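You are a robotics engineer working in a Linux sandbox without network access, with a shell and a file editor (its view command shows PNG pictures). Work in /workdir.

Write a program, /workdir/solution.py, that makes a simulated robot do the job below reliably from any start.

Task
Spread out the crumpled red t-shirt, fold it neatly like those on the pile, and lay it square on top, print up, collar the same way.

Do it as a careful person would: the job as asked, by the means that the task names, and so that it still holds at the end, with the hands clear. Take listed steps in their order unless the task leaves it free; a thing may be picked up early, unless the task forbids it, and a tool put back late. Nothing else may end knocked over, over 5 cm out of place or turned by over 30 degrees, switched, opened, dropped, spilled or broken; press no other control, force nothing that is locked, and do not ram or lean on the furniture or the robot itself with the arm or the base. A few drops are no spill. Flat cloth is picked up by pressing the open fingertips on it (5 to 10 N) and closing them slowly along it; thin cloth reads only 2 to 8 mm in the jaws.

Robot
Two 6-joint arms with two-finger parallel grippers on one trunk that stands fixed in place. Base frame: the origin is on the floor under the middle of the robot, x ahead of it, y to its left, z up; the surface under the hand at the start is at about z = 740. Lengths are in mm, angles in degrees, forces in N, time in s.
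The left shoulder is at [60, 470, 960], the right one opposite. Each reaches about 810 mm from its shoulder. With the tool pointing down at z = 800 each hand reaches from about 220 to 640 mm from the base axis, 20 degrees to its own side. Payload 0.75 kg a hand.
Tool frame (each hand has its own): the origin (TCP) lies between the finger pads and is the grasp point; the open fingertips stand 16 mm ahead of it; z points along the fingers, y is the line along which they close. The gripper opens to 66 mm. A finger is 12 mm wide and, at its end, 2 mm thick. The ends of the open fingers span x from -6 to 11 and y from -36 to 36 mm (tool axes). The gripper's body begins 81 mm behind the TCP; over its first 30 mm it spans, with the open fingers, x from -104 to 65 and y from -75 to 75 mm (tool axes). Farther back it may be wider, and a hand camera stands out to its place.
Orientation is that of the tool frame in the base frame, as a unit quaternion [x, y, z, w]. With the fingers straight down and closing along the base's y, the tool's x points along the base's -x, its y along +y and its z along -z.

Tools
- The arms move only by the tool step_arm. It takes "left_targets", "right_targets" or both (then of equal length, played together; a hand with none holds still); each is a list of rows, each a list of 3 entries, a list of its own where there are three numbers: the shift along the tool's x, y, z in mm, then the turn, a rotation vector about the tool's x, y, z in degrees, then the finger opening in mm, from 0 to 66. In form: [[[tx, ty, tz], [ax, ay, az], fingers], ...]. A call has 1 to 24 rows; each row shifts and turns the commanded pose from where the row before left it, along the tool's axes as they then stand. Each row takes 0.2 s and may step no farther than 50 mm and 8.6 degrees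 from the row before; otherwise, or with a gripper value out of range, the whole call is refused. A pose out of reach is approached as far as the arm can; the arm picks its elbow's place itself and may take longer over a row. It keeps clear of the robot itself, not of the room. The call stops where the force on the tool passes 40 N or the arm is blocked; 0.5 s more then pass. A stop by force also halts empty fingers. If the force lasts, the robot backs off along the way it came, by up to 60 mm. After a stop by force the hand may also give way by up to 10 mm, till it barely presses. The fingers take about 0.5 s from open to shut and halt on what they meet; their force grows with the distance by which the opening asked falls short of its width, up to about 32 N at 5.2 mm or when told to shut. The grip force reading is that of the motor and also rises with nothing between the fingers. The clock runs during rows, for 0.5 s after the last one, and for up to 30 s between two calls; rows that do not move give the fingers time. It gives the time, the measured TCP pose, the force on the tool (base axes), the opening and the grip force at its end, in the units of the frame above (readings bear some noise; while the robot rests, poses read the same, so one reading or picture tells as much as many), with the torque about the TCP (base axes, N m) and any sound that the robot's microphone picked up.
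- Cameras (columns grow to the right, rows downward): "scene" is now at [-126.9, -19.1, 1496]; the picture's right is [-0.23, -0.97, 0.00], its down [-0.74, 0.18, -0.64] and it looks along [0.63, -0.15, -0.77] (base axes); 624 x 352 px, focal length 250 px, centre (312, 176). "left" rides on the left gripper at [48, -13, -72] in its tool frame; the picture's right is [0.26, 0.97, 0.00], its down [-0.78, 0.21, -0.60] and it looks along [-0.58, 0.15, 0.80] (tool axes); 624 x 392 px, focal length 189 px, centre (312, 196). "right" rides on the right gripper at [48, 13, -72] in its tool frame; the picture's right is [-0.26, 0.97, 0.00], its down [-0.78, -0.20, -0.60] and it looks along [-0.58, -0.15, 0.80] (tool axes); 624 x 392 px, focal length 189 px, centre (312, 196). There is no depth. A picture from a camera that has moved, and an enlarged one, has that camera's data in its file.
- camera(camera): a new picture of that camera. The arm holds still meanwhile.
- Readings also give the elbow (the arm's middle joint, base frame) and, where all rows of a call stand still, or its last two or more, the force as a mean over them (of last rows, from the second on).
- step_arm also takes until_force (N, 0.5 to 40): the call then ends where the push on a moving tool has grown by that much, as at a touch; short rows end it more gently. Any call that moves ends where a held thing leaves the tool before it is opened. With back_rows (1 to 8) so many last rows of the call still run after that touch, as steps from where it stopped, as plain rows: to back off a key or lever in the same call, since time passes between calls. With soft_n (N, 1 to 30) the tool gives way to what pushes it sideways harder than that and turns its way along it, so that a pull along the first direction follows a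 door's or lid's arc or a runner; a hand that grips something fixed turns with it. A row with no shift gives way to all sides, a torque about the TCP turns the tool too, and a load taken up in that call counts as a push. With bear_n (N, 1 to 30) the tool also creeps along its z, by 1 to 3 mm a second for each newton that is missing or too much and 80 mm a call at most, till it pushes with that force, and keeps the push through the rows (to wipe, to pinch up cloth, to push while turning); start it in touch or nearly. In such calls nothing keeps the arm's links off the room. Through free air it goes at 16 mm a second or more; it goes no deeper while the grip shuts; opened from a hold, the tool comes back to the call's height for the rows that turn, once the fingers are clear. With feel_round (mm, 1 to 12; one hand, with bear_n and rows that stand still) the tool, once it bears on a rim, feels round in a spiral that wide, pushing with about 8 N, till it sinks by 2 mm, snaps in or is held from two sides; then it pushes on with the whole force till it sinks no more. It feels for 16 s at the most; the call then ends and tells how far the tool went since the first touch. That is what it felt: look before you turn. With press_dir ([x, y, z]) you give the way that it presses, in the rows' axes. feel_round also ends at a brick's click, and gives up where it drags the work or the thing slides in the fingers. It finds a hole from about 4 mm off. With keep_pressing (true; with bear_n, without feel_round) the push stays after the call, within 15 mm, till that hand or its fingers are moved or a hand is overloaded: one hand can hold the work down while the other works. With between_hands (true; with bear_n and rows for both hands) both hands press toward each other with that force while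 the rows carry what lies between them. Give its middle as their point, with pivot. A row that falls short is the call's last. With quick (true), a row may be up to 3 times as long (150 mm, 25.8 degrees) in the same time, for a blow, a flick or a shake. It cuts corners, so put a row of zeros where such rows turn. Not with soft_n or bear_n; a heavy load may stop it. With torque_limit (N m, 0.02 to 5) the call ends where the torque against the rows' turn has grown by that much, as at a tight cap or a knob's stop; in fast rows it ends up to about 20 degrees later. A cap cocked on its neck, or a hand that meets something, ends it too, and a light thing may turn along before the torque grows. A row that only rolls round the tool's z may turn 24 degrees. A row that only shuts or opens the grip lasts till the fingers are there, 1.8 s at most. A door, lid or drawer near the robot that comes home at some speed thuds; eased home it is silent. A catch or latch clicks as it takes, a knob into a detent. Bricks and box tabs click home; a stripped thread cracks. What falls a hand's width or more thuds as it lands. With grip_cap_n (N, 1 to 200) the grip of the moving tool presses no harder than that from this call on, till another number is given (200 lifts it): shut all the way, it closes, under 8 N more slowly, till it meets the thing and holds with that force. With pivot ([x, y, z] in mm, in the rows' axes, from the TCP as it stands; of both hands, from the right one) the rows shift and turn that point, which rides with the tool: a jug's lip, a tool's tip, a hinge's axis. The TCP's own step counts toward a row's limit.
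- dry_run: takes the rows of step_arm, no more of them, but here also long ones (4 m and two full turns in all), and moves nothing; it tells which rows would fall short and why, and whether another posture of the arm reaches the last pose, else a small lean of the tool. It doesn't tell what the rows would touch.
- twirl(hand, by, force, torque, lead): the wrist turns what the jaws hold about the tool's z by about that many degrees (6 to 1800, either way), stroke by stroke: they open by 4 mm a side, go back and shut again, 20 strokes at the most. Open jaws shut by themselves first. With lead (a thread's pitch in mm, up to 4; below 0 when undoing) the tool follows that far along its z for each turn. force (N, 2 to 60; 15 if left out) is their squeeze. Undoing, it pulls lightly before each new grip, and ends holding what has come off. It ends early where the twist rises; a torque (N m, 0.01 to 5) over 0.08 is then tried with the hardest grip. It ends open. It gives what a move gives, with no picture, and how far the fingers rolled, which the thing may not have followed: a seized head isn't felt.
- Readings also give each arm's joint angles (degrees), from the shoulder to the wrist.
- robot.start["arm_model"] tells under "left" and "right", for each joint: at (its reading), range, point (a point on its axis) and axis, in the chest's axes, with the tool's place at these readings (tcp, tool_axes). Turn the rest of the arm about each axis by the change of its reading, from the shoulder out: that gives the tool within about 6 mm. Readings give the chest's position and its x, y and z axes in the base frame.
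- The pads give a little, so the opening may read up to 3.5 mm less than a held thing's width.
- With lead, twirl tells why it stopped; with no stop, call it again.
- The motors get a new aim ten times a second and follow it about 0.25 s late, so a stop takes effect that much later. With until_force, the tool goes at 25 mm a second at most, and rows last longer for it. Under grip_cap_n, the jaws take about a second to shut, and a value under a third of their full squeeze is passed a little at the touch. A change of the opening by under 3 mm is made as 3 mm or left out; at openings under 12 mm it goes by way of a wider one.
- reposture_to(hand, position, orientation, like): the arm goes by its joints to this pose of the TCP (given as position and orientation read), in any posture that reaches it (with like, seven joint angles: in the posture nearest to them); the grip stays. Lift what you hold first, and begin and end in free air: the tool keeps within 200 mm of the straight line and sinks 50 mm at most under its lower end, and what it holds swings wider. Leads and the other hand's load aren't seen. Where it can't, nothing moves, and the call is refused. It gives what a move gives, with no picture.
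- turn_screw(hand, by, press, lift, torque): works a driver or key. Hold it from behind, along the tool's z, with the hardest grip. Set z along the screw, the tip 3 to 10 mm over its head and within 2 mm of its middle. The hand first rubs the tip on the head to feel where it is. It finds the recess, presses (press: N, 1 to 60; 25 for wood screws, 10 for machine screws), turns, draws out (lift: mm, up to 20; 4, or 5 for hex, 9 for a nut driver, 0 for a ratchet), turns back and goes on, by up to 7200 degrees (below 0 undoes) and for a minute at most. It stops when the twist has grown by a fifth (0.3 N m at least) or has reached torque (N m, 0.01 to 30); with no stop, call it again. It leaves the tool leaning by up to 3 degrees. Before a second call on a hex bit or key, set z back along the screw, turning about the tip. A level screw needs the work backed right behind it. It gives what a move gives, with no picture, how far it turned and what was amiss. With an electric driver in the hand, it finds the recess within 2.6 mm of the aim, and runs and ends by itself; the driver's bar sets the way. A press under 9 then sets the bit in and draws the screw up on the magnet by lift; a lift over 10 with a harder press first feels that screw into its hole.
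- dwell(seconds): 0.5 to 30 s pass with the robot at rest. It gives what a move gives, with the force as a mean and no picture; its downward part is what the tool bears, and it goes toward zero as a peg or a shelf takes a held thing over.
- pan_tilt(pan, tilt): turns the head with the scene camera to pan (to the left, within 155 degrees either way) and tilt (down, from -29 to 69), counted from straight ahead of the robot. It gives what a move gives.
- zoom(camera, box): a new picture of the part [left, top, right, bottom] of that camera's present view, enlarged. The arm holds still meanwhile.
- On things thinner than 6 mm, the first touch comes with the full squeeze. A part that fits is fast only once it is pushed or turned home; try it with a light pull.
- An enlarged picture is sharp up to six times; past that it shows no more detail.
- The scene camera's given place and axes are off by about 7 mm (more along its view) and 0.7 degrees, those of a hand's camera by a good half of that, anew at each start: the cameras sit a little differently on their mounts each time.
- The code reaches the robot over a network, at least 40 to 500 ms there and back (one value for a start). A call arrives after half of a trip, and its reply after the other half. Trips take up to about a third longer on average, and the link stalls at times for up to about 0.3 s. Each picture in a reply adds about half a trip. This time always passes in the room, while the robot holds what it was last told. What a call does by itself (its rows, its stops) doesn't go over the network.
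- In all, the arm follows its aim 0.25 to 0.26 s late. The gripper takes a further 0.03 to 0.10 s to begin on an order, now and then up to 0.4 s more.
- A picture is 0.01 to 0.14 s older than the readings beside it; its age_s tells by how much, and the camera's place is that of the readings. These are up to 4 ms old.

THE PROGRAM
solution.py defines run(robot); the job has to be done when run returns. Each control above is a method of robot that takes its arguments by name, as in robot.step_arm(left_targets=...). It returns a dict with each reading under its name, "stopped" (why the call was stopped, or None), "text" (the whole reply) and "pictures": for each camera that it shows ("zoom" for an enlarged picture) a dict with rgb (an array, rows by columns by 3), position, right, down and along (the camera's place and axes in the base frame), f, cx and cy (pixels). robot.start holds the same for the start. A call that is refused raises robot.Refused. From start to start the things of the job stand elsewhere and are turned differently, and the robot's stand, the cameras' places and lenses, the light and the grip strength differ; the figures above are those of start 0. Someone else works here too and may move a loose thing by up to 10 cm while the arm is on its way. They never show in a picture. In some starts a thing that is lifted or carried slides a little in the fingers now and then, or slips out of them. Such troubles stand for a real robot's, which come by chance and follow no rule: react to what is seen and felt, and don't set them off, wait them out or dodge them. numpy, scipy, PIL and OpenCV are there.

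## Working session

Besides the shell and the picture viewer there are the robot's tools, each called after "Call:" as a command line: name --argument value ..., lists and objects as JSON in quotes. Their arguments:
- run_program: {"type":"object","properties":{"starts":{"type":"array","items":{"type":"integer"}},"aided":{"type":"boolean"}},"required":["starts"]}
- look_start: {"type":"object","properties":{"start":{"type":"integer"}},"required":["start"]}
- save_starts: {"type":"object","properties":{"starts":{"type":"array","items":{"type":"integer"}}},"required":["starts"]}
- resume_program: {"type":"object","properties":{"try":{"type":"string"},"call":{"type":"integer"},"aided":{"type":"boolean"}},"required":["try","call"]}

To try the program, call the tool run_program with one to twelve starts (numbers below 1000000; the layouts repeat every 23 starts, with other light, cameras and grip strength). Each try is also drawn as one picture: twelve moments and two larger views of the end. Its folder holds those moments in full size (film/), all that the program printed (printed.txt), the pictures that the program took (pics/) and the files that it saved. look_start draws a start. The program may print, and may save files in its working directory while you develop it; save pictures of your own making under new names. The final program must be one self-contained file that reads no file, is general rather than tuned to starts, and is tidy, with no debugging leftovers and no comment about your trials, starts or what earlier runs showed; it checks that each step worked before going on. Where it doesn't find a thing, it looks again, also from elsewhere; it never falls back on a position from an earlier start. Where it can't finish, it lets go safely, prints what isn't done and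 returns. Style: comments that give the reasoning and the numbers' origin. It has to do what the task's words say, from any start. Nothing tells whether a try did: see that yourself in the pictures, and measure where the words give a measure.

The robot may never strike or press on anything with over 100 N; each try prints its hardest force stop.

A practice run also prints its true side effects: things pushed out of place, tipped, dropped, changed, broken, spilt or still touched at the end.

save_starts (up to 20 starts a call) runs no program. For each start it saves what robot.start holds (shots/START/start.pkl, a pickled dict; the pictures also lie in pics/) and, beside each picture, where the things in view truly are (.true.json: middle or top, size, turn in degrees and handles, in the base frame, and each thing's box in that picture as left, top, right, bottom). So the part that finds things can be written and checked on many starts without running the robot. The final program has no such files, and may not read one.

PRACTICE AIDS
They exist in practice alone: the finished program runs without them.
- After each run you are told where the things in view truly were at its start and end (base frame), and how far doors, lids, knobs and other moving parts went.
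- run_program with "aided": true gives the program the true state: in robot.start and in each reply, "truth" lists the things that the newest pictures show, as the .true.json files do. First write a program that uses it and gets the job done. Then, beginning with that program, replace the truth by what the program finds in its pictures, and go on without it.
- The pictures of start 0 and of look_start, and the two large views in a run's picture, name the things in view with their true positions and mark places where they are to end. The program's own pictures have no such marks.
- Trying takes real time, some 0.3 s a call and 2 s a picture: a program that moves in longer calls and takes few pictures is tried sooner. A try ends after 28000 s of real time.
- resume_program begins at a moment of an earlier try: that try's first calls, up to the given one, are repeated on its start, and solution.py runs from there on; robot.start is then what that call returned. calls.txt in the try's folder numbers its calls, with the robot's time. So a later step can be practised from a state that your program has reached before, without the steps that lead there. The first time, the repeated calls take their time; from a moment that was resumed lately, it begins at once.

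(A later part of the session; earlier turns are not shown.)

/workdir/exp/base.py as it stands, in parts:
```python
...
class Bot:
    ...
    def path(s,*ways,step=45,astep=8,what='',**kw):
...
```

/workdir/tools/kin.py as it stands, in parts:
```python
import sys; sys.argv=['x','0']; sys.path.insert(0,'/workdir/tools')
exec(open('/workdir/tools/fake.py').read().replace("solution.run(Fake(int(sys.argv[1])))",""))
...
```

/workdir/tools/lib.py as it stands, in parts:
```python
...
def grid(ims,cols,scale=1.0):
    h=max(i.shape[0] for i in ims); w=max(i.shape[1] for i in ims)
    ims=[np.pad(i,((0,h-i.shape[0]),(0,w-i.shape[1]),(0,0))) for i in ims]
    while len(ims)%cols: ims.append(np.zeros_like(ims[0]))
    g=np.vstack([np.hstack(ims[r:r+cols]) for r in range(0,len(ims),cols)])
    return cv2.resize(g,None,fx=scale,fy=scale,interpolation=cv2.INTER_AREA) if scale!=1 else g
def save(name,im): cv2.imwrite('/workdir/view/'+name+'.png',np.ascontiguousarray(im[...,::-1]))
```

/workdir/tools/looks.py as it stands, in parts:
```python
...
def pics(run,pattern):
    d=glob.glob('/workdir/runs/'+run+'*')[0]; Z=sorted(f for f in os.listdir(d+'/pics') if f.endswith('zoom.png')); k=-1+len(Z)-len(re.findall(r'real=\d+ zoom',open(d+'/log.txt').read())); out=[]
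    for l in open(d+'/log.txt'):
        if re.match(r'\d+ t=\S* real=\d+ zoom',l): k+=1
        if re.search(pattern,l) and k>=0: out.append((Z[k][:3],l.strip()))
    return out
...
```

View /workdir/view/b.png

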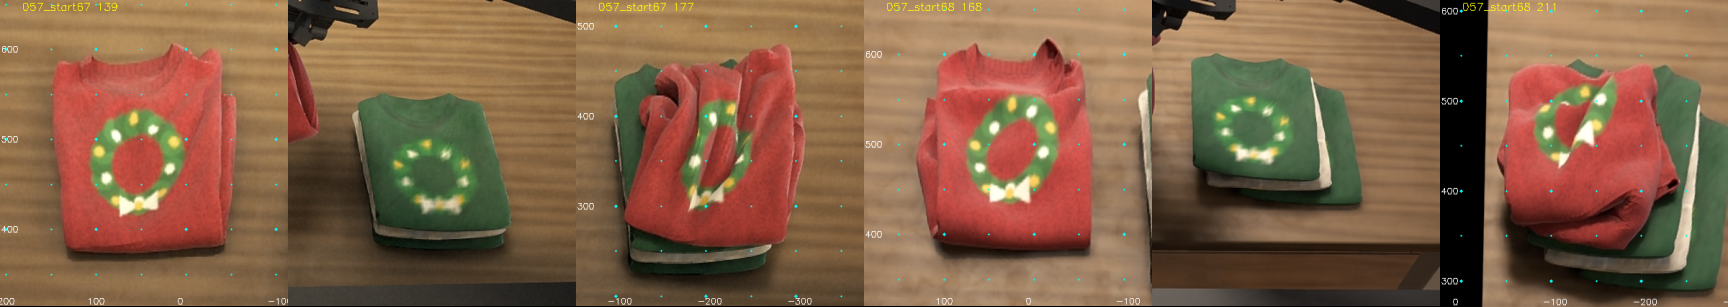

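View /workdir/view/a.png

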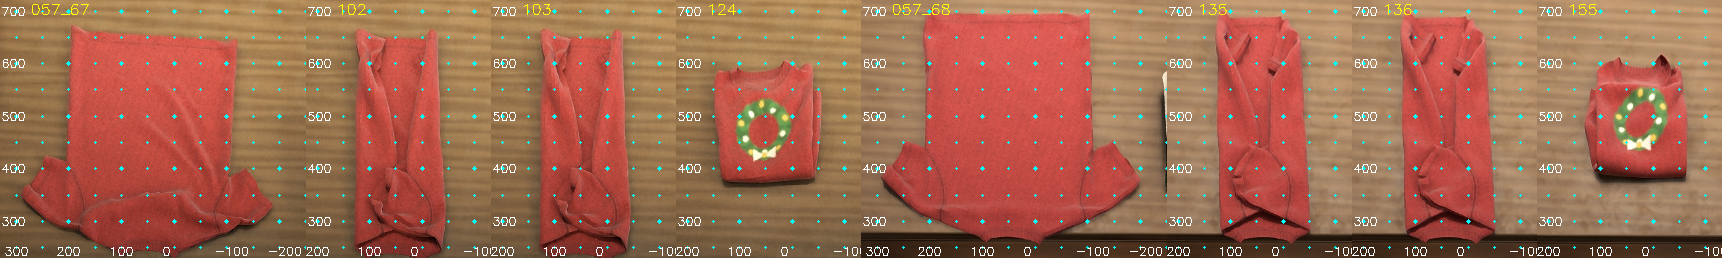

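```bash
cd /workdir; for s in 67 68; do echo == $s; grep -v "truth\|green\|^pushed\|widths" runs/057_start$s/log.txt | sed -n '/^tail/,/^on pile/p' | cut -c1-200; done; python - <<'EOF'
import sys; sys.path.insert(0,'/workdir/tools'); from looks import *
ims=[]
for run in ('056_start64','057_start67','057_start68'):
  t=pics(run,'^tail')[0][0]; Z=[n for n,l in pics(run,r'real=\d+ zoom') if n>t]
  for k in (Z[0],Z[2]) + ((Z[3],) if '64' not in run else ()):
    p=pic(run+':'+k).rgb; im=cv2.resize(p,(480,int(p.shape[0]*480/p.shape[1]))); c=np.zeros((420,480,3),np.uint8); c[:min(420,im.shape[0])]=im[:420]; cv2.putText(c,run[9:]+' '+k,(5,20),0,0.7,(255,255,0),2); ims.append(c)
save('a',grid(ims,4))
EOF
```

```text
== 67
tail 141.65009409015215 grip [517.4584502  48.5386933] {'left': np.float64(78.00000000000001), 'right': np.float64(-81.3863570494934)} tops [97.38635705 90.38635705] outer [100.         103.38635705] 
114 t=188.8 real=4 step_arm pinch<lay_on_pile | l [506, 128, 801] F[-7, 5, 3] gap 65.6/0 w[34, 20, 8] | r [519, -36, 793] F[-6, -6, 2] gap 66.0/0 w[9, 38, 32]
115 t= real=1 zoom zoom<glance
116 t=190.3 real=2 step_arm press<press_and_shut | l [511, 124, 760] F[-8, 6, 6] gap 65.6/0 w[42, 17, -1] | r [522, -33, 756] F[-8, -8, 4] gap 66.0/0 w[9, 35, 31]
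117 t=191.2 real=4 step_arm press<press_and_shut | l [512, 123, 760] F[-12, 9, 13] gap 65.8/1 w[43, 17, -2] | r [523, -32, 753] F[-14, -13, 12] gap 66.0/0 w[10, 34, 31]
118 t=193.3 real=19 step_arm press<press_and_shut | l [518, 93, 750] F[-8, 8, 9] gap 4.4/33 w[37, 16, 6] | r [529, -2, 745] F[-10, -12, 8] gap 7.1/13 w[7, 37, 35]
119 t=194.7 real=13 step_arm pinch<lay_on_pile | l [519, 87, 763] F[-3, -1, 6] gap 64.9/0 w[34, 16, 10]
120 t=196.0 real=11 step_arm pinch<lay_on_pile | l [512, 120, 808] F[2, -2, 4] gap 66.0/0 w[33, 20, 9]
121 t=197.1 real=10 step_arm press<press_and_shut | l [511, 126, 761] F[2, -1, 3] gap 66.0/0 w[47, 16, -6]
122 t=198.1 real=10 step_arm press<press_and_shut | l [513, 126, 761] F[-9, 6, 17] gap 66.0/0 w[50, 15, -9]
123 t=199.6 real=18 step_arm press<press_and_shut | l [517, 94, 747] F[-8, 8, 13] gap 0.0/25 w[39, 15, 4]
124 t=201.0 real=15 step_arm pinch<lay_on_pile | l [517, 85, 763] F[1, -4, 10] gap 64.6/0 w[36, 15, 8]
125 t=202.6 real=16 step_arm pinch<lay_on_pile | l [510, 120, 806] F[3, -2, 4] gap 66.0/0 w[33, 20, 9]
126 t=203.7 real=11 step_arm press<press_and_shut | l [512, 126, 762] F[2, -2, 3] gap 66.0/0 w[46, 16, -5]
127 t=204.6 real=8 step_arm press<press_and_shut | l [513, 126, 760] F[-12, 8, 19] gap 66.0/0 w[49, 16, -8]
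128 t=206.1 real=13 step_arm press<press_and_shut | l [516, 87, 748] F[-8, 8, 10] gap 1.5/33 w[37, 15, 8]
129 t=209.1 real=26 step_arm carry<lay_on_pile | l [425, 78, 965] F[0, 1, -7] gap 1.5/34 w[6, 40, 45] | r [429, -5, 951] F[-1, 0, -6] gap 6.8/12 w[1, 56, 47]
130 t= real=3 zoom zoom<lay_on_pile
pile at [ 362. -212.] 0
131 t=212.4 real=26 step_arm carry<steer | l [255, -177, 1003] F[-5, 19, -6] gap 1.5/33 w[-14, 62, 80] | r [260, -258, 1005] F[5, 5, 1] gap 6.8/12 w[3, 52, 43]
132 t=213.7 real=12 step_arm carry<steer | l [261, -178, 950] F[0, -2, 3] gap 1.5/33 w[-14, 59, 80] | r [260, -263, 951] F[-1, 0, 4] gap 6.8/13 w[5, 40, 40]
133 t=215.1 real=11 step_arm carry<steer | l [330, -175, 900] F[-2, 1, 1] gap 1.5/33 w[-10, 51, 73] | r [325, -263, 895] F[-6, -2, 1] gap 6.8/12 w[18, 28, 17]
134 t=216.4 real=12 step_arm carry<steer | l [385, -174, 845] F[-10, 18, 0] gap 1.5/33 w[-7, 42, 68] | r [386, -261, 852] F[-6, -3, 2] gap 6.8/13 w[31, 22, -1]
135 t=217.5 real=12 step_arm carry<steer | l [394, -178, 827] F[-2, 1, 4] gap 1.5/33 w[-8, 36, 68] | r [395, -261, 823] F[-6, -3, 3] gap 6.8/12 w[41, 18, -12]
136 t= real=4 zoom zoom<glance
misfit 4.0
trial 0 [0. 0.] 13.5 miss 29.340536683920746 at [array([34., 32., 25.]), array([-49.,  33.,  21.])] grip 34.905352083252524
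137 t=220.7 real=32 step_arm carry<lay_on_pile | l [256, -175, 954] F[0, 4, -6] gap 1.5/33 w[-14, 61, 80] | r [255, -263, 975] F[2, 0, -5] gap 6.8/12 w[3, 47, 42]
138 t=221.8 real=11 step_arm carry<steer | l [267, -165, 986] F[6, -22, 5] gap 1.4/33 w[-6, 61, 66] | r [254, -242, 990] F[-1, -4, -4] gap 6.8/13 w[-9, 48, 66]
139 t=222.9 real=11 step_arm carry<steer | l [273, -161, 960] F[3, -11, 4] gap 1.4/33 w[-5, 56, 65] | r [262, -241, 949] F[-1, 0, 4] gap 6.8/12 w[-9, 38, 66]
140 t=224.5 real=13 step_arm carry<steer | l [339, -167, 906] F[-7, 17, -2] gap 1.4/34 w[-1, 50, 58] | r [324, -260, 896] F[-5, -3, 1] gap 6.8/12 w[3, 25, 43]
141 t=225.8 real=13 step_arm carry<steer | l [393, -181, 851] F[-10, 17, 0] gap 1.4/33 w[3, 36, 51] | r [380, -264, 851] F[-6, -3, 2] gap 6.8/12 w[18, 17, 22]
142 t=227.0 real=14 step_arm carry<steer | l [404, -185, 830] F[4, -6, 3] gap 1.4/33 w[4, 29, 50] | r [390, -266, 822] F[-6, -2, 4] gap 6.8/13 w[30, 12, 8]
143 t= real=3 zoom zoom<glance
misfit 4.1
trial 1 [3. 3.] 3.0 miss 9.121975955509882 at [array([27., 42., 28.]), array([-54.,  28.,  20.])] grip 34.905352083252524
144 t=229.2 real=26 step_arm wipe_off<lay_on_pile | l [403, -136, 840] F[-1, 2, -5] gap 38.4/0 w[4, 49, 48] | r [389, -309, 858] F[-1, 0, -5] gap 37.7/0 w[27, 22, 6]
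145 t=233.2 real=8 step_arm step_aside<wipe_off | l [303, 466, 976] F[5, -1, -1] gap 38.4/0 w[1, 77, -1] | r [299, -470, 974] F[1, 1, -5] gap 40.8/0 w[0, 77, 0]
146 t= real=1 zoom zoom<search
on pile [-3. -4.] -6.5 [173. 199.] out 11.997726286247413 edges [  8.   4. -13.  -2.]
== 68
tail 147.98887611664145 grip [531.98975521  29.01652501] {'left': np.float64(70.99824481349744), 'right': np.float64(-68.0)} tops [78.99824464 86.        ] outer [92.99824481 90.        ] sweeps {'lef
142 t=221.7 real=4 step_arm pinch<lay_on_pile | l [526, 101, 800] F[-4, 4, 2] gap 65.9/0 w[31, 26, 9] | r [532, -45, 799] F[-8, -7, 2] gap 65.9/0 w[6, 37, 37]
143 t= real=1 zoom zoom<glance
144 t=222.8 real=4 step_arm press<press_and_shut | l [531, 97, 761] F[-8, 5, 5] gap 65.9/0 w[36, 23, 3] | r [533, -37, 760] F[-8, -6, 6] gap 65.9/0 w[6, 33, 37]
145 t=223.5 real=7 step_arm press<press_and_shut | l [533, 95, 761] F[-9, 4, 9] gap 65.9/0 w[37, 22, 2] | r [533, -36, 756] F[-9, -6, 7] gap 65.5/0 w[6, 33, 37]
146 t=225.4 real=24 step_arm press<press_and_shut | l [539, 78, 748] F[-7, 6, 11] gap 8.1/20 w[36, 21, 5] | r [541, -12, 750] F[-10, -9, 12] gap 4.4/31 w[4, 34, 39]
147 t=226.7 real=14 step_arm pinch<lay_on_pile | r [538, -6, 755] F[13, 14, 6] gap 64.8/0 w[5, 34, 39]
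148 t=228.0 real=14 step_arm pinch<lay_on_pile | r [533, -42, 798] F[2, 2, 1] gap 65.9/0 w[6, 37, 37]
149 t=229.0 real=11 step_arm press<press_and_shut | r [533, -39, 761] F[-7, -5, 6] gap 65.5/0 w[6, 33, 36]
150 t=230.3 real=15 step_arm press<press_and_shut | r [541, -12, 748] F[-8, -10, 9] gap 3.0/31 w[5, 35, 38]
151 t=231.1 real=10 step_arm pinch<lay_on_pile | r [538, -4, 755] F[12, 12, 4] gap 64.8/0 w[4, 36, 39]
152 t=232.5 real=15 step_arm pinch<lay_on_pile | r [533, -39, 802] F[3, 2, 2] gap 65.5/0 w[6, 38, 37]
153 t=233.4 real=9 step_arm press<press_and_shut | r [534, -37, 761] F[1, 2, 7] gap 65.1/0 w[7, 32, 36]
154 t=234.8 real=14 step_arm press<press_and_shut | r [539, -8, 747] F[-11, -12, 8] gap 1.9/31 w[4, 36, 40]
155 t=237.6 real=28 step_arm carry<lay_on_pile | l [441, 75, 967] F[1, 0, -6] gap 7.8/21 w[12, 44, 37] | r [443, -7, 962] F[1, 0, -5] gap 1.9/31 w[-1, 58, 51]
156 t= real=2 zoom zoom<lay_on_pile
pile at [ 447. -172.] -4
157 t=239.8 real=18 step_arm carry<steer | l [343, -118, 1012] F[-6, 14, -6] gap 7.8/21 w[-3, 62, 62] | r [337, -194, 1008] F[4, 6, 2] gap 1.9/32 w[0, 49, 49]
158 t=241.0 real=9 step_arm carry<steer | l [350, -123, 956] F[2, -3, 3] gap 7.8/21 w[-3, 52, 62] | r [344, -203, 962] F[1, 1, 3] gap 1.9/31 w[2, 38, 45]
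159 t=242.4 real=14 step_arm carry<steer | l [419, -124, 899] F[-11, 17, -2] gap 7.8/21 w[2, 52, 54] | r [412, -208, 900] F[-6, -3, 1] gap 1.9/32 w[11, 29, 30]
160 t=243.8 real=17 step_arm carry<steer | l [475, -127, 851] F[-10, 11, 2] gap 7.8/20 w[6, 39, 47] | r [474, -210, 854] F[-6, -3, 2] gap 1.9/30 w[18, 26, 18]
161 t=244.7 real=9 step_arm carry<steer | l [486, -127, 821] F[-12, 14, 3] gap 7.8/21 w[8, 34, 44] | r [482, -211, 822] F[-6, -3, 5] gap 1.9/31 w[22, 22, 12]
162 t= real=2 zoom zoom<glance
misfit 4.0
trial 0 [-22. -13.] -21.0 miss 69.32202660748804 at [array([47., 36., 19.]), array([-37.,  38.,  20.])] grip 39.99794920164605
163 t=247.5 real=27 step_arm carry<lay_on_pile | l [343, -119, 961] F[1, 0, -5] gap 7.8/21 w[-3, 57, 62] | r [336, -199, 979] F[1, 0, -6] gap 1.9/31 w[0, 44, 48]
164 t=248.4 real=10 step_arm carry<steer | l [348, -121, 1009] F[-6, 14, -5] gap 7.8/21 w[-14, 63, 80] | r [358, -200, 1001] F[-6, -4, -3] gap 1.9/31 w[13, 49, 20]
165 t=249.5 real=10 step_arm carry<steer | l [352, -123, 961] F[0, -3, 4] gap 7.8/21 w[-14, 57, 82] | r [372, -198, 956] F[1, 1, 4] gap 1.9/31 w[17, 40, 15]
166 t=250.9 real=14 step_arm carry<steer | l [422, -105, 898] F[-8, 16, -1] gap 7.8/20 w[-10, 51, 74] | r [433, -192, 900] F[-7, -3, 1] gap 1.9/31 w[23, 36, 5]
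167 t=252.0 real=29 step_arm carry<steer | l [478, -97, 852] F[-10, 15, 1] gap 7.8/20 w[-7, 46, 68] | r [496, -180, 853] F[-8, -3, 1] gap 1.9/30 w[26, 35, 0]
168 t=253.0 real=26 step_arm carry<steer | l [486, -97, 822] F[-9, 13, 2] gap 7.8/21 w[-6, 43, 68] | r [503, -179, 822] F[-9, -4, 3] gap 1.9/31 w[28, 32, -4]
169 t= real=2 zoom zoom<glance
misfit 4.0
trial 1 [  2. -15.] -7.5 miss 32.48946818825199 at [array([78., 34., 20.]), array([-3., 57., 20.])] grip 39.99794920164605
170 t=255.7 real=54 step_arm carry<lay_on_pile | l [347, -121, 960] F[-1, 0, -6] gap 7.8/21 w[-14, 62, 81] | r [360, -203, 978] F[1, 0, -6] gap 1.9/31 w[14, 47, 19]
171 t=256.9 real=12 step_arm carry<steer | l [363, -132, 983] F[1, -1, -3] gap 7.8/20 w[-19, 58, 88] | r [380, -209, 1001] F[-7, -3, -4] gap 1.9/32 w[18, 53, 8]
172 t=257.9 real=12 step_arm carry<steer | l [367, -132, 974] F[-8, 18, -5] gap 7.8/20 w[-18, 58, 87] | r [393, -206, 956] F[1, 2, 4] gap 1.9/31 w[22, 45, 3]
173 t=259.2 real=20 step_arm carry<steer | l [434, -111, 905] F[-10, 17, -1] gap 7.8/20 w[-14, 52, 80] | r [453, -194, 900] F[-8, -3, 1] gap 1.9/31 w[26, 41, -4]
174 t=260.4 real=22 step_arm carry<steer | l [492, -94, 852] F[-6, 8, 1] gap 7.8/20 w[-11, 45, 75] | r [516, -179, 853] F[-9, -4, 1] gap 1.9/31 w[27, 40, -7]
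175 t=261.3 real=15 step_arm carry<steer | l [500, -97, 826] F[2, -4, 3] gap 7.8/20 w[-12, 37, 76] | r [523, -175, 821] F[-9, -4, 3] gap 1.9/31 w[29, 37, -9]
176 t= real=3 zoom zoom<glance
misfit 4.1
trial 2 [ 3. -0.] -7.5 miss 18.74613469632945 at [array([79., 48., 24.]), array([ 2., 76., 19.])] grip 39.99794920164605
177 t=263.1 real=22 step_arm wipe_off<lay_on_pile | l [504, -51, 839] F[7, -7, -4] gap 37.7/0 w[-8, 46, 70] | r [519, -217, 849] F[0, 0, -5] gap 37.7/0 w[29, 42, -12]
178 t=266.7 real=8 step_arm step_aside<wipe_off | l [303, 465, 975] F[8, 0, 1] gap 40.7/0 w[1, 77, 0] | r [301, -467, 979] F[7, 0, 1] gap 40.7/0 w[0, 76, 0]
179 t= real=1 zoom zoom<search
on pile [37. -8.] 1.0 [170. 192.] out 22.095390679736084 edges [ 37. -24. -20.   4.]
```

View /workdir/view/a.png

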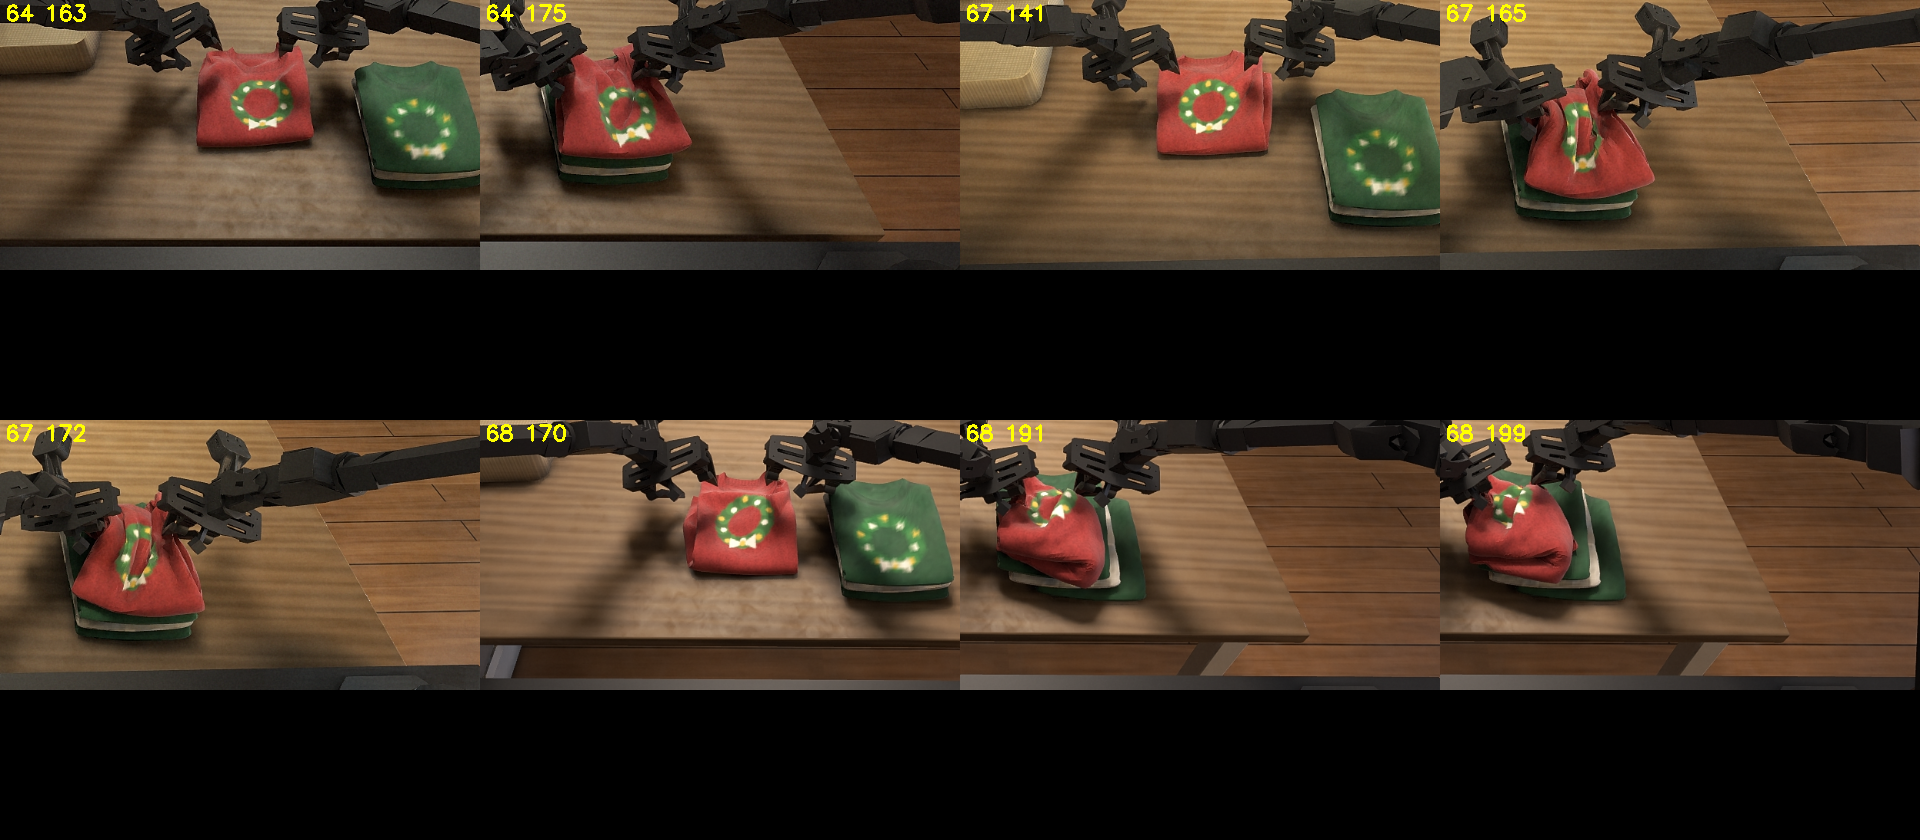

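```bash
cd /workdir; wc -l src/*.py; cat src/a_doc.py; cat src/a_motion.py
```

```text
   13 src/a_doc.py
  242 src/a_motion.py
  315 src/b_vision.py
  794 src/c_job.py
   49 src/dev_log.py
 1413 total
"""Spread out the red t-shirt, fold it like those on the pile and lay it square on top.

1. The heap is hung from a corner and from the end that then trails, and laid out by this diagonal.
   That leaves neck and shoulders flat.
2. Hung from its shoulders, the shirt is laid out print down, with its collar toward the robot.
3. The sleeves are folded in and take the sides with them; the sides are drawn further in at the hem.
4. The shoulders are brought over the hem, which turns the print up and the collar away from the robot.
5. The packet keeps its shape only when carried by both sides, and the left hand does not reach the pile.
   So the pile is slid nearer, gets the packet, and is slid back to its place.

Every step begins with a look that checks the step before. Lengths are in mm and angles in degrees,
in the robot's base frame.
"""
from collections import namedtuple
from contextlib import suppress

import cv2
import numpy as np
from scipy import ndimage
from scipy.spatial.transform import Rotation as Rot

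LEFT, RIGHT = 'left', 'right'
HANDS = (LEFT, RIGHT)
SIDE = {LEFT: 1, RIGHT: -1}          # sign of y on each hand's own side
OTHER = {LEFT: RIGHT, RIGHT: LEFT}
SHOULDER = {hand: np.array([60., 470 * SIDE[hand], 960]) for hand in HANDS}
TABLE = 740.
TIP = np.array([3., 0, 15])          # middle of the fingertips, in the tool frame
DOWN = Rot.from_quat([0, 1, 0, 0])   # fingers down, closing along the base's y


class Setback(Exception):
    """A step did not work out; it is tried again from what is then seen."""


class Spoilt(Setback):
    """The shirt does not lie as this step needs it, and has to be spread out anew."""


def vec(*parts):
    return np.hstack(parts).astype(float)


def unit(v):
    return v / np.linalg.norm(v)


def direction(degrees):
    return np.array([np.cos(np.radians(degrees)), np.sin(np.radians(degrees))])


def bearing(v):
    return np.degrees(np.arctan2(v[1], v[0]))


def wrap(degrees, period=360):
    return (degrees + period / 2) % period - period / 2


# ---------------------------------------------------------------- the arms

def radial(hand, point):
    """Heading from the hand's shoulder to a point."""
    return bearing(np.asarray(point)[:2] - SHOULDER[hand][:2])


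def attitude(yaw, lean=0, toward=None):
    """Fingers down and closing across the heading yaw, then leant so that they point toward a heading."""
    axis = vec(direction((yaw if toward is None else toward) - 90), 0)
    return Rot.from_rotvec(axis * np.radians(lean)) * Rot.from_euler('z', yaw, degrees=True) * DOWN


def lean_of(rot):
    return np.degrees(np.arccos(np.clip(-rot.apply([0, 0, 1])[2], -1, 1)))


def steepest(tip):
    """The lean at which the gripper's body (65 mm to the side, 97 mm behind the tips) is 15 mm over the table."""
    return np.interp(tip[2] - TABLE, [0, 30, 70, 300], [46, 55, 66, 82])


def spare_reach(hand, tip, rot):
    """Reach left over at a pose, in mm.

    From the arm model: upper arm 306, forearm 300, wrist to TCP 200. The shoulder stops with the
    elbow 302 out and 46 up, so below that only the forearm reaches on.
    """
    wrist = tip - rot.apply(TIP + [0, 0, 200]) - SHOULDER[hand]
    out = np.hypot(wrist[0], wrist[1])
    if wrist[2] > 90:
        return 603 - np.hypot(out, wrist[2])
    return 300 - np.hypot(max(out - 302, 0), wrist[2] - 46)


Goal = namedtuple('Goal', 'tip rot gap', defaults=(None, None, None))   # None: as before


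def in_air(hand, tip, yaw=None, gap=None, lean=0, toward=None):
    """A goal that leans outward just as far as the reach asks; leaning in the arm's plane spares the wrist."""
    tip = vec(tip)
    out = radial(hand, tip)
    leans = np.arange(min(lean, steepest(tip)), steepest(tip) + 1, 2)
    rots = [attitude(out if yaw is None else yaw, each, out if toward is None else toward) for each in leans]
    spare = np.array([spare_reach(hand, tip, rot) for rot in rots])
    best = np.argmax(np.minimum(spare, 20))
    if spare[best] < 8:      # beyond reach: stop short in x, which keeps the hands' distance in y
        return in_air(hand, tip - [4, 0, 0], yaw, gap, lean, toward) if tip[0] > 250 else Goal(tip, rots[best], gap)
    return Goal(tip, rots[best], gap)


def within_reach(hand, goal):
    """The goal, leant outward by as little as keeps the wrist in reach; if that won't do, drawn in as well.

    Some reach is kept in hand, because a joint that comes to its stop reads as a force on the tool.
    """
    out = radial(hand, goal.tip)
    rots = [attitude(0, more, out) * DOWN.inv() * goal.rot for more in range(0, 40, 2)]
    rots = rots[:1] + [rot for rot in rots if lean_of(rot) <= steepest(goal.tip)]
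    rot = max(rots, key=lambda each: min(spare_reach(hand, goal.tip, each), 14))
    return Goal(goal.tip - vec(direction(out), 0) * max(5 - spare_reach(hand, goal.tip, rot), 0), rot, goal.gap)


def on_table(hand, point, yaw=None, lean=0):
    """A goal with both fingertips on a point of the table, as near the wished yaw as reach allows; else None."""
    tip, out = vec(point, TABLE), radial(hand, point)
    if tip[0] < 245:         # the gripper would meet the robot's own plate, which ends at x = 185
        return None
    yaw = out if yaw is None else out + wrap(yaw - out)
    for turned in np.linspace(yaw, out, 10):
        # Both fingertips still press if the jaws tilt sideways by up to 5 degrees.
        skews = {leant: np.degrees(np.arcsin(5 / max(leant, 5))) for leant in range(lean, 45, 2)}
        rots = [attitude(turned, leant, turned + np.clip(out - turned, -skew, skew)) for leant, skew in skews.items()]
        rot = max(rots, key=lambda each: min(spare_reach(hand, tip, each), 22))
        if spare_reach(hand, tip, rot) > 8:
            return Goal(tip, rot)
    return None


class Arms:
    """Moves the fingertips along straight lines between goals given in the base frame."""

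    def __init__(self, robot):
        self.robot = robot
        self.reading = robot.start
        self.asked = {}                  # the goals as they were sent
        self.wished = {}                 # the attitudes before any lean was added for reach
        for hand in HANDS:
            self.take_as_asked(hand, 0 if self.reading[hand + '_grip_force'] > 2 else min(self.gap(hand), 66))

    def take_as_asked(self, hand, gap):
        self.asked[hand], self.wished[hand] = Goal(self.tip(hand), self.rot(hand), gap), self.rot(hand)

    def rot(self, hand):
        return Rot.from_quat(self.reading[hand + '_orientation'])

    def tip(self, hand):
        return vec(self.reading[hand + '_position']) + self.rot(hand).apply(TIP)

    def gap(self, hand):
        return self.reading[hand + '_finger_gap']

    def thickness(self, hand):
        """Of the cloth in the jaws, which yields by about 0.1 mm to a newton."""
        return self.gap(hand) + 0.1 * self.reading[hand + '_grip_force']

    def lag(self, hand):
        """How far the soft joints leave the fingertips from where they were sent."""
        return self.tip(hand) - self.asked[hand].tip

    def upward_force(self, hand):
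        return self.reading[hand + '_contact_force'][2]

    def give(self, hand):
        """How far the arm yields to a newton from below: as a cantilever does, 1.4 mm at 650 from the shoulder."""
        return 1.4 * (np.linalg.norm((self.tip(hand) - SHOULDER[hand])[:2]) / 650) ** 3

    def has_shut(self, hand):
        return self.reading[hand + '_grip_force'] > 4

    def holds(self, hand):
        """Empty jaws read 0; the shirt's two layers read 1 mm, and 2 when doubled."""
        return self.asked[hand].gap == 0 and self.gap(hand) > 0.15

    def move(self, *ways, step=45, insist=False):
        """Pass through the ways, each a dict of hand: Goal, in rows of at most step mm and 7.5 degrees.

        With insist, a move that ends early is taken up once more.
        """
        hands = [hand for hand in HANDS if any(hand in way for way in ways)]
        track = [{hand: self.asked[hand] for hand in hands}]
        for way in ways:
            begin = track[-1]
            end = {}
            for hand in hands:
                # A lean added for reach is not kept: on the way back it would take the wrist through its dead point.
                before = begin[hand]._replace(rot=self.wished[hand])
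                goal = Goal(*(old if new is None else new for new, old in zip(way.get(hand, Goal()), before)))
                end[hand], self.wished[hand] = within_reach(hand, goal), goal.rot
            shift = {hand: end[hand].tip - begin[hand].tip for hand in hands}
            turn = {hand: (begin[hand].rot.inv() * end[hand].rot).as_rotvec() for hand in hands}
            count = int(np.ceil(max(max(np.linalg.norm(shift[hand]) / step,
                                        np.degrees(np.linalg.norm(turn[hand])) / 7.5, 1) for hand in hands)))
            for part in np.arange(1, count + 1) / count:
                track.append({hand: Goal(begin[hand].tip + part * shift[hand],
                                         begin[hand].rot * Rot.from_rotvec(part * turn[hand]), end[hand].gap)
                              for hand in hands})
        for first in range(0, len(track) - 1, 24):
            self.play(track[first:first + 25], insist)

    def play(self, track, insist):
        """One call of step_arm from the first pose of the track to its last."""
        rows = {}
        for hand in track[0]:
            poses = [(goal.tip - goal.rot.apply(TIP), goal.rot, goal.gap) for goal in (each[hand] for each in track)]
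            rows[hand + '_targets'] = [
                [rot0.inv().apply(place - place0).tolist(), (rot0.inv() * rot).as_rotvec(degrees=True).tolist(), float(gap)]
                for (place0, rot0, _), (place, rot, gap) in zip(poses, poses[1:])]
        self.reading = self.robot.step_arm(**rows)
        self.asked.update(track[-1])
        stopped = self.reading['stopped']
        if stopped or 'out of reach' in self.reading['text'] or any(np.linalg.norm(self.lag(hand)) > 50 for hand in track[0]):
            # The call ended early for both hands, so later rows start from where they stand.
            reached = 1 + np.argmin([sum(np.linalg.norm(each[hand].tip - self.tip(hand)) for hand in each) for each in track[1:]])
            for hand in track[0]:
                self.take_as_asked(hand, track[reached][hand].gap)
            if stopped and 'left the tool' in stopped:
                # Open fingers that press hard count as holding something, which seems lost as soon as they ease off.
                insist = all(goal.gap > 0 for goal in track[0].values())
            if not insist:
                raise Setback('a move ended early: %s' % (stopped or 'out of reach'))
            self.move(*track[reached:])

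    def feel_down(self, hand, depth):
        """Sink slowly till the fingers touch or have gone so deep; the joints' friction alone may read as 10 N."""
        goal = self.asked[hand]
        row = [goal.rot.inv().apply([0, 0, -depth / 24]).tolist(), [0, 0, 0], float(goal.gap)]
        self.reading = self.robot.step_arm(**{hand + '_targets': [row] * 24}, until_force=12)
        self.asked[hand] = goal._replace(tip=goal.tip - [0, 0, depth])
        if self.reading['stopped']:
            self.take_as_asked(hand, goal.gap)

    def unwind(self, hand):
        """Open the fingers and go aside joint by joint, which frees an arm that has come to a joint's stop."""
        with suppress(Setback, self.robot.Refused):
            self.move({hand: Goal(gap=40)})
        for goal in (in_air(hand, [400, 150 * SIDE[hand], 1050]), self.aside(hand)):
            with suppress(self.robot.Refused):
                self.reading = self.robot.reposture_to(hand=hand, position=(goal.tip - goal.rot.apply(TIP)).tolist(),
                                                       orientation=goal.rot.as_quat().tolist(), like=[0, -20, 0, 123, 0, 77, 0])
        self.take_as_asked(hand, 40)

    @staticmethod
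    def aside(hand):
        """Beside the work and out of the scene camera's way."""
        return Goal(vec(300, 470 * SIDE[hand], 980), attitude(0), 40)
```

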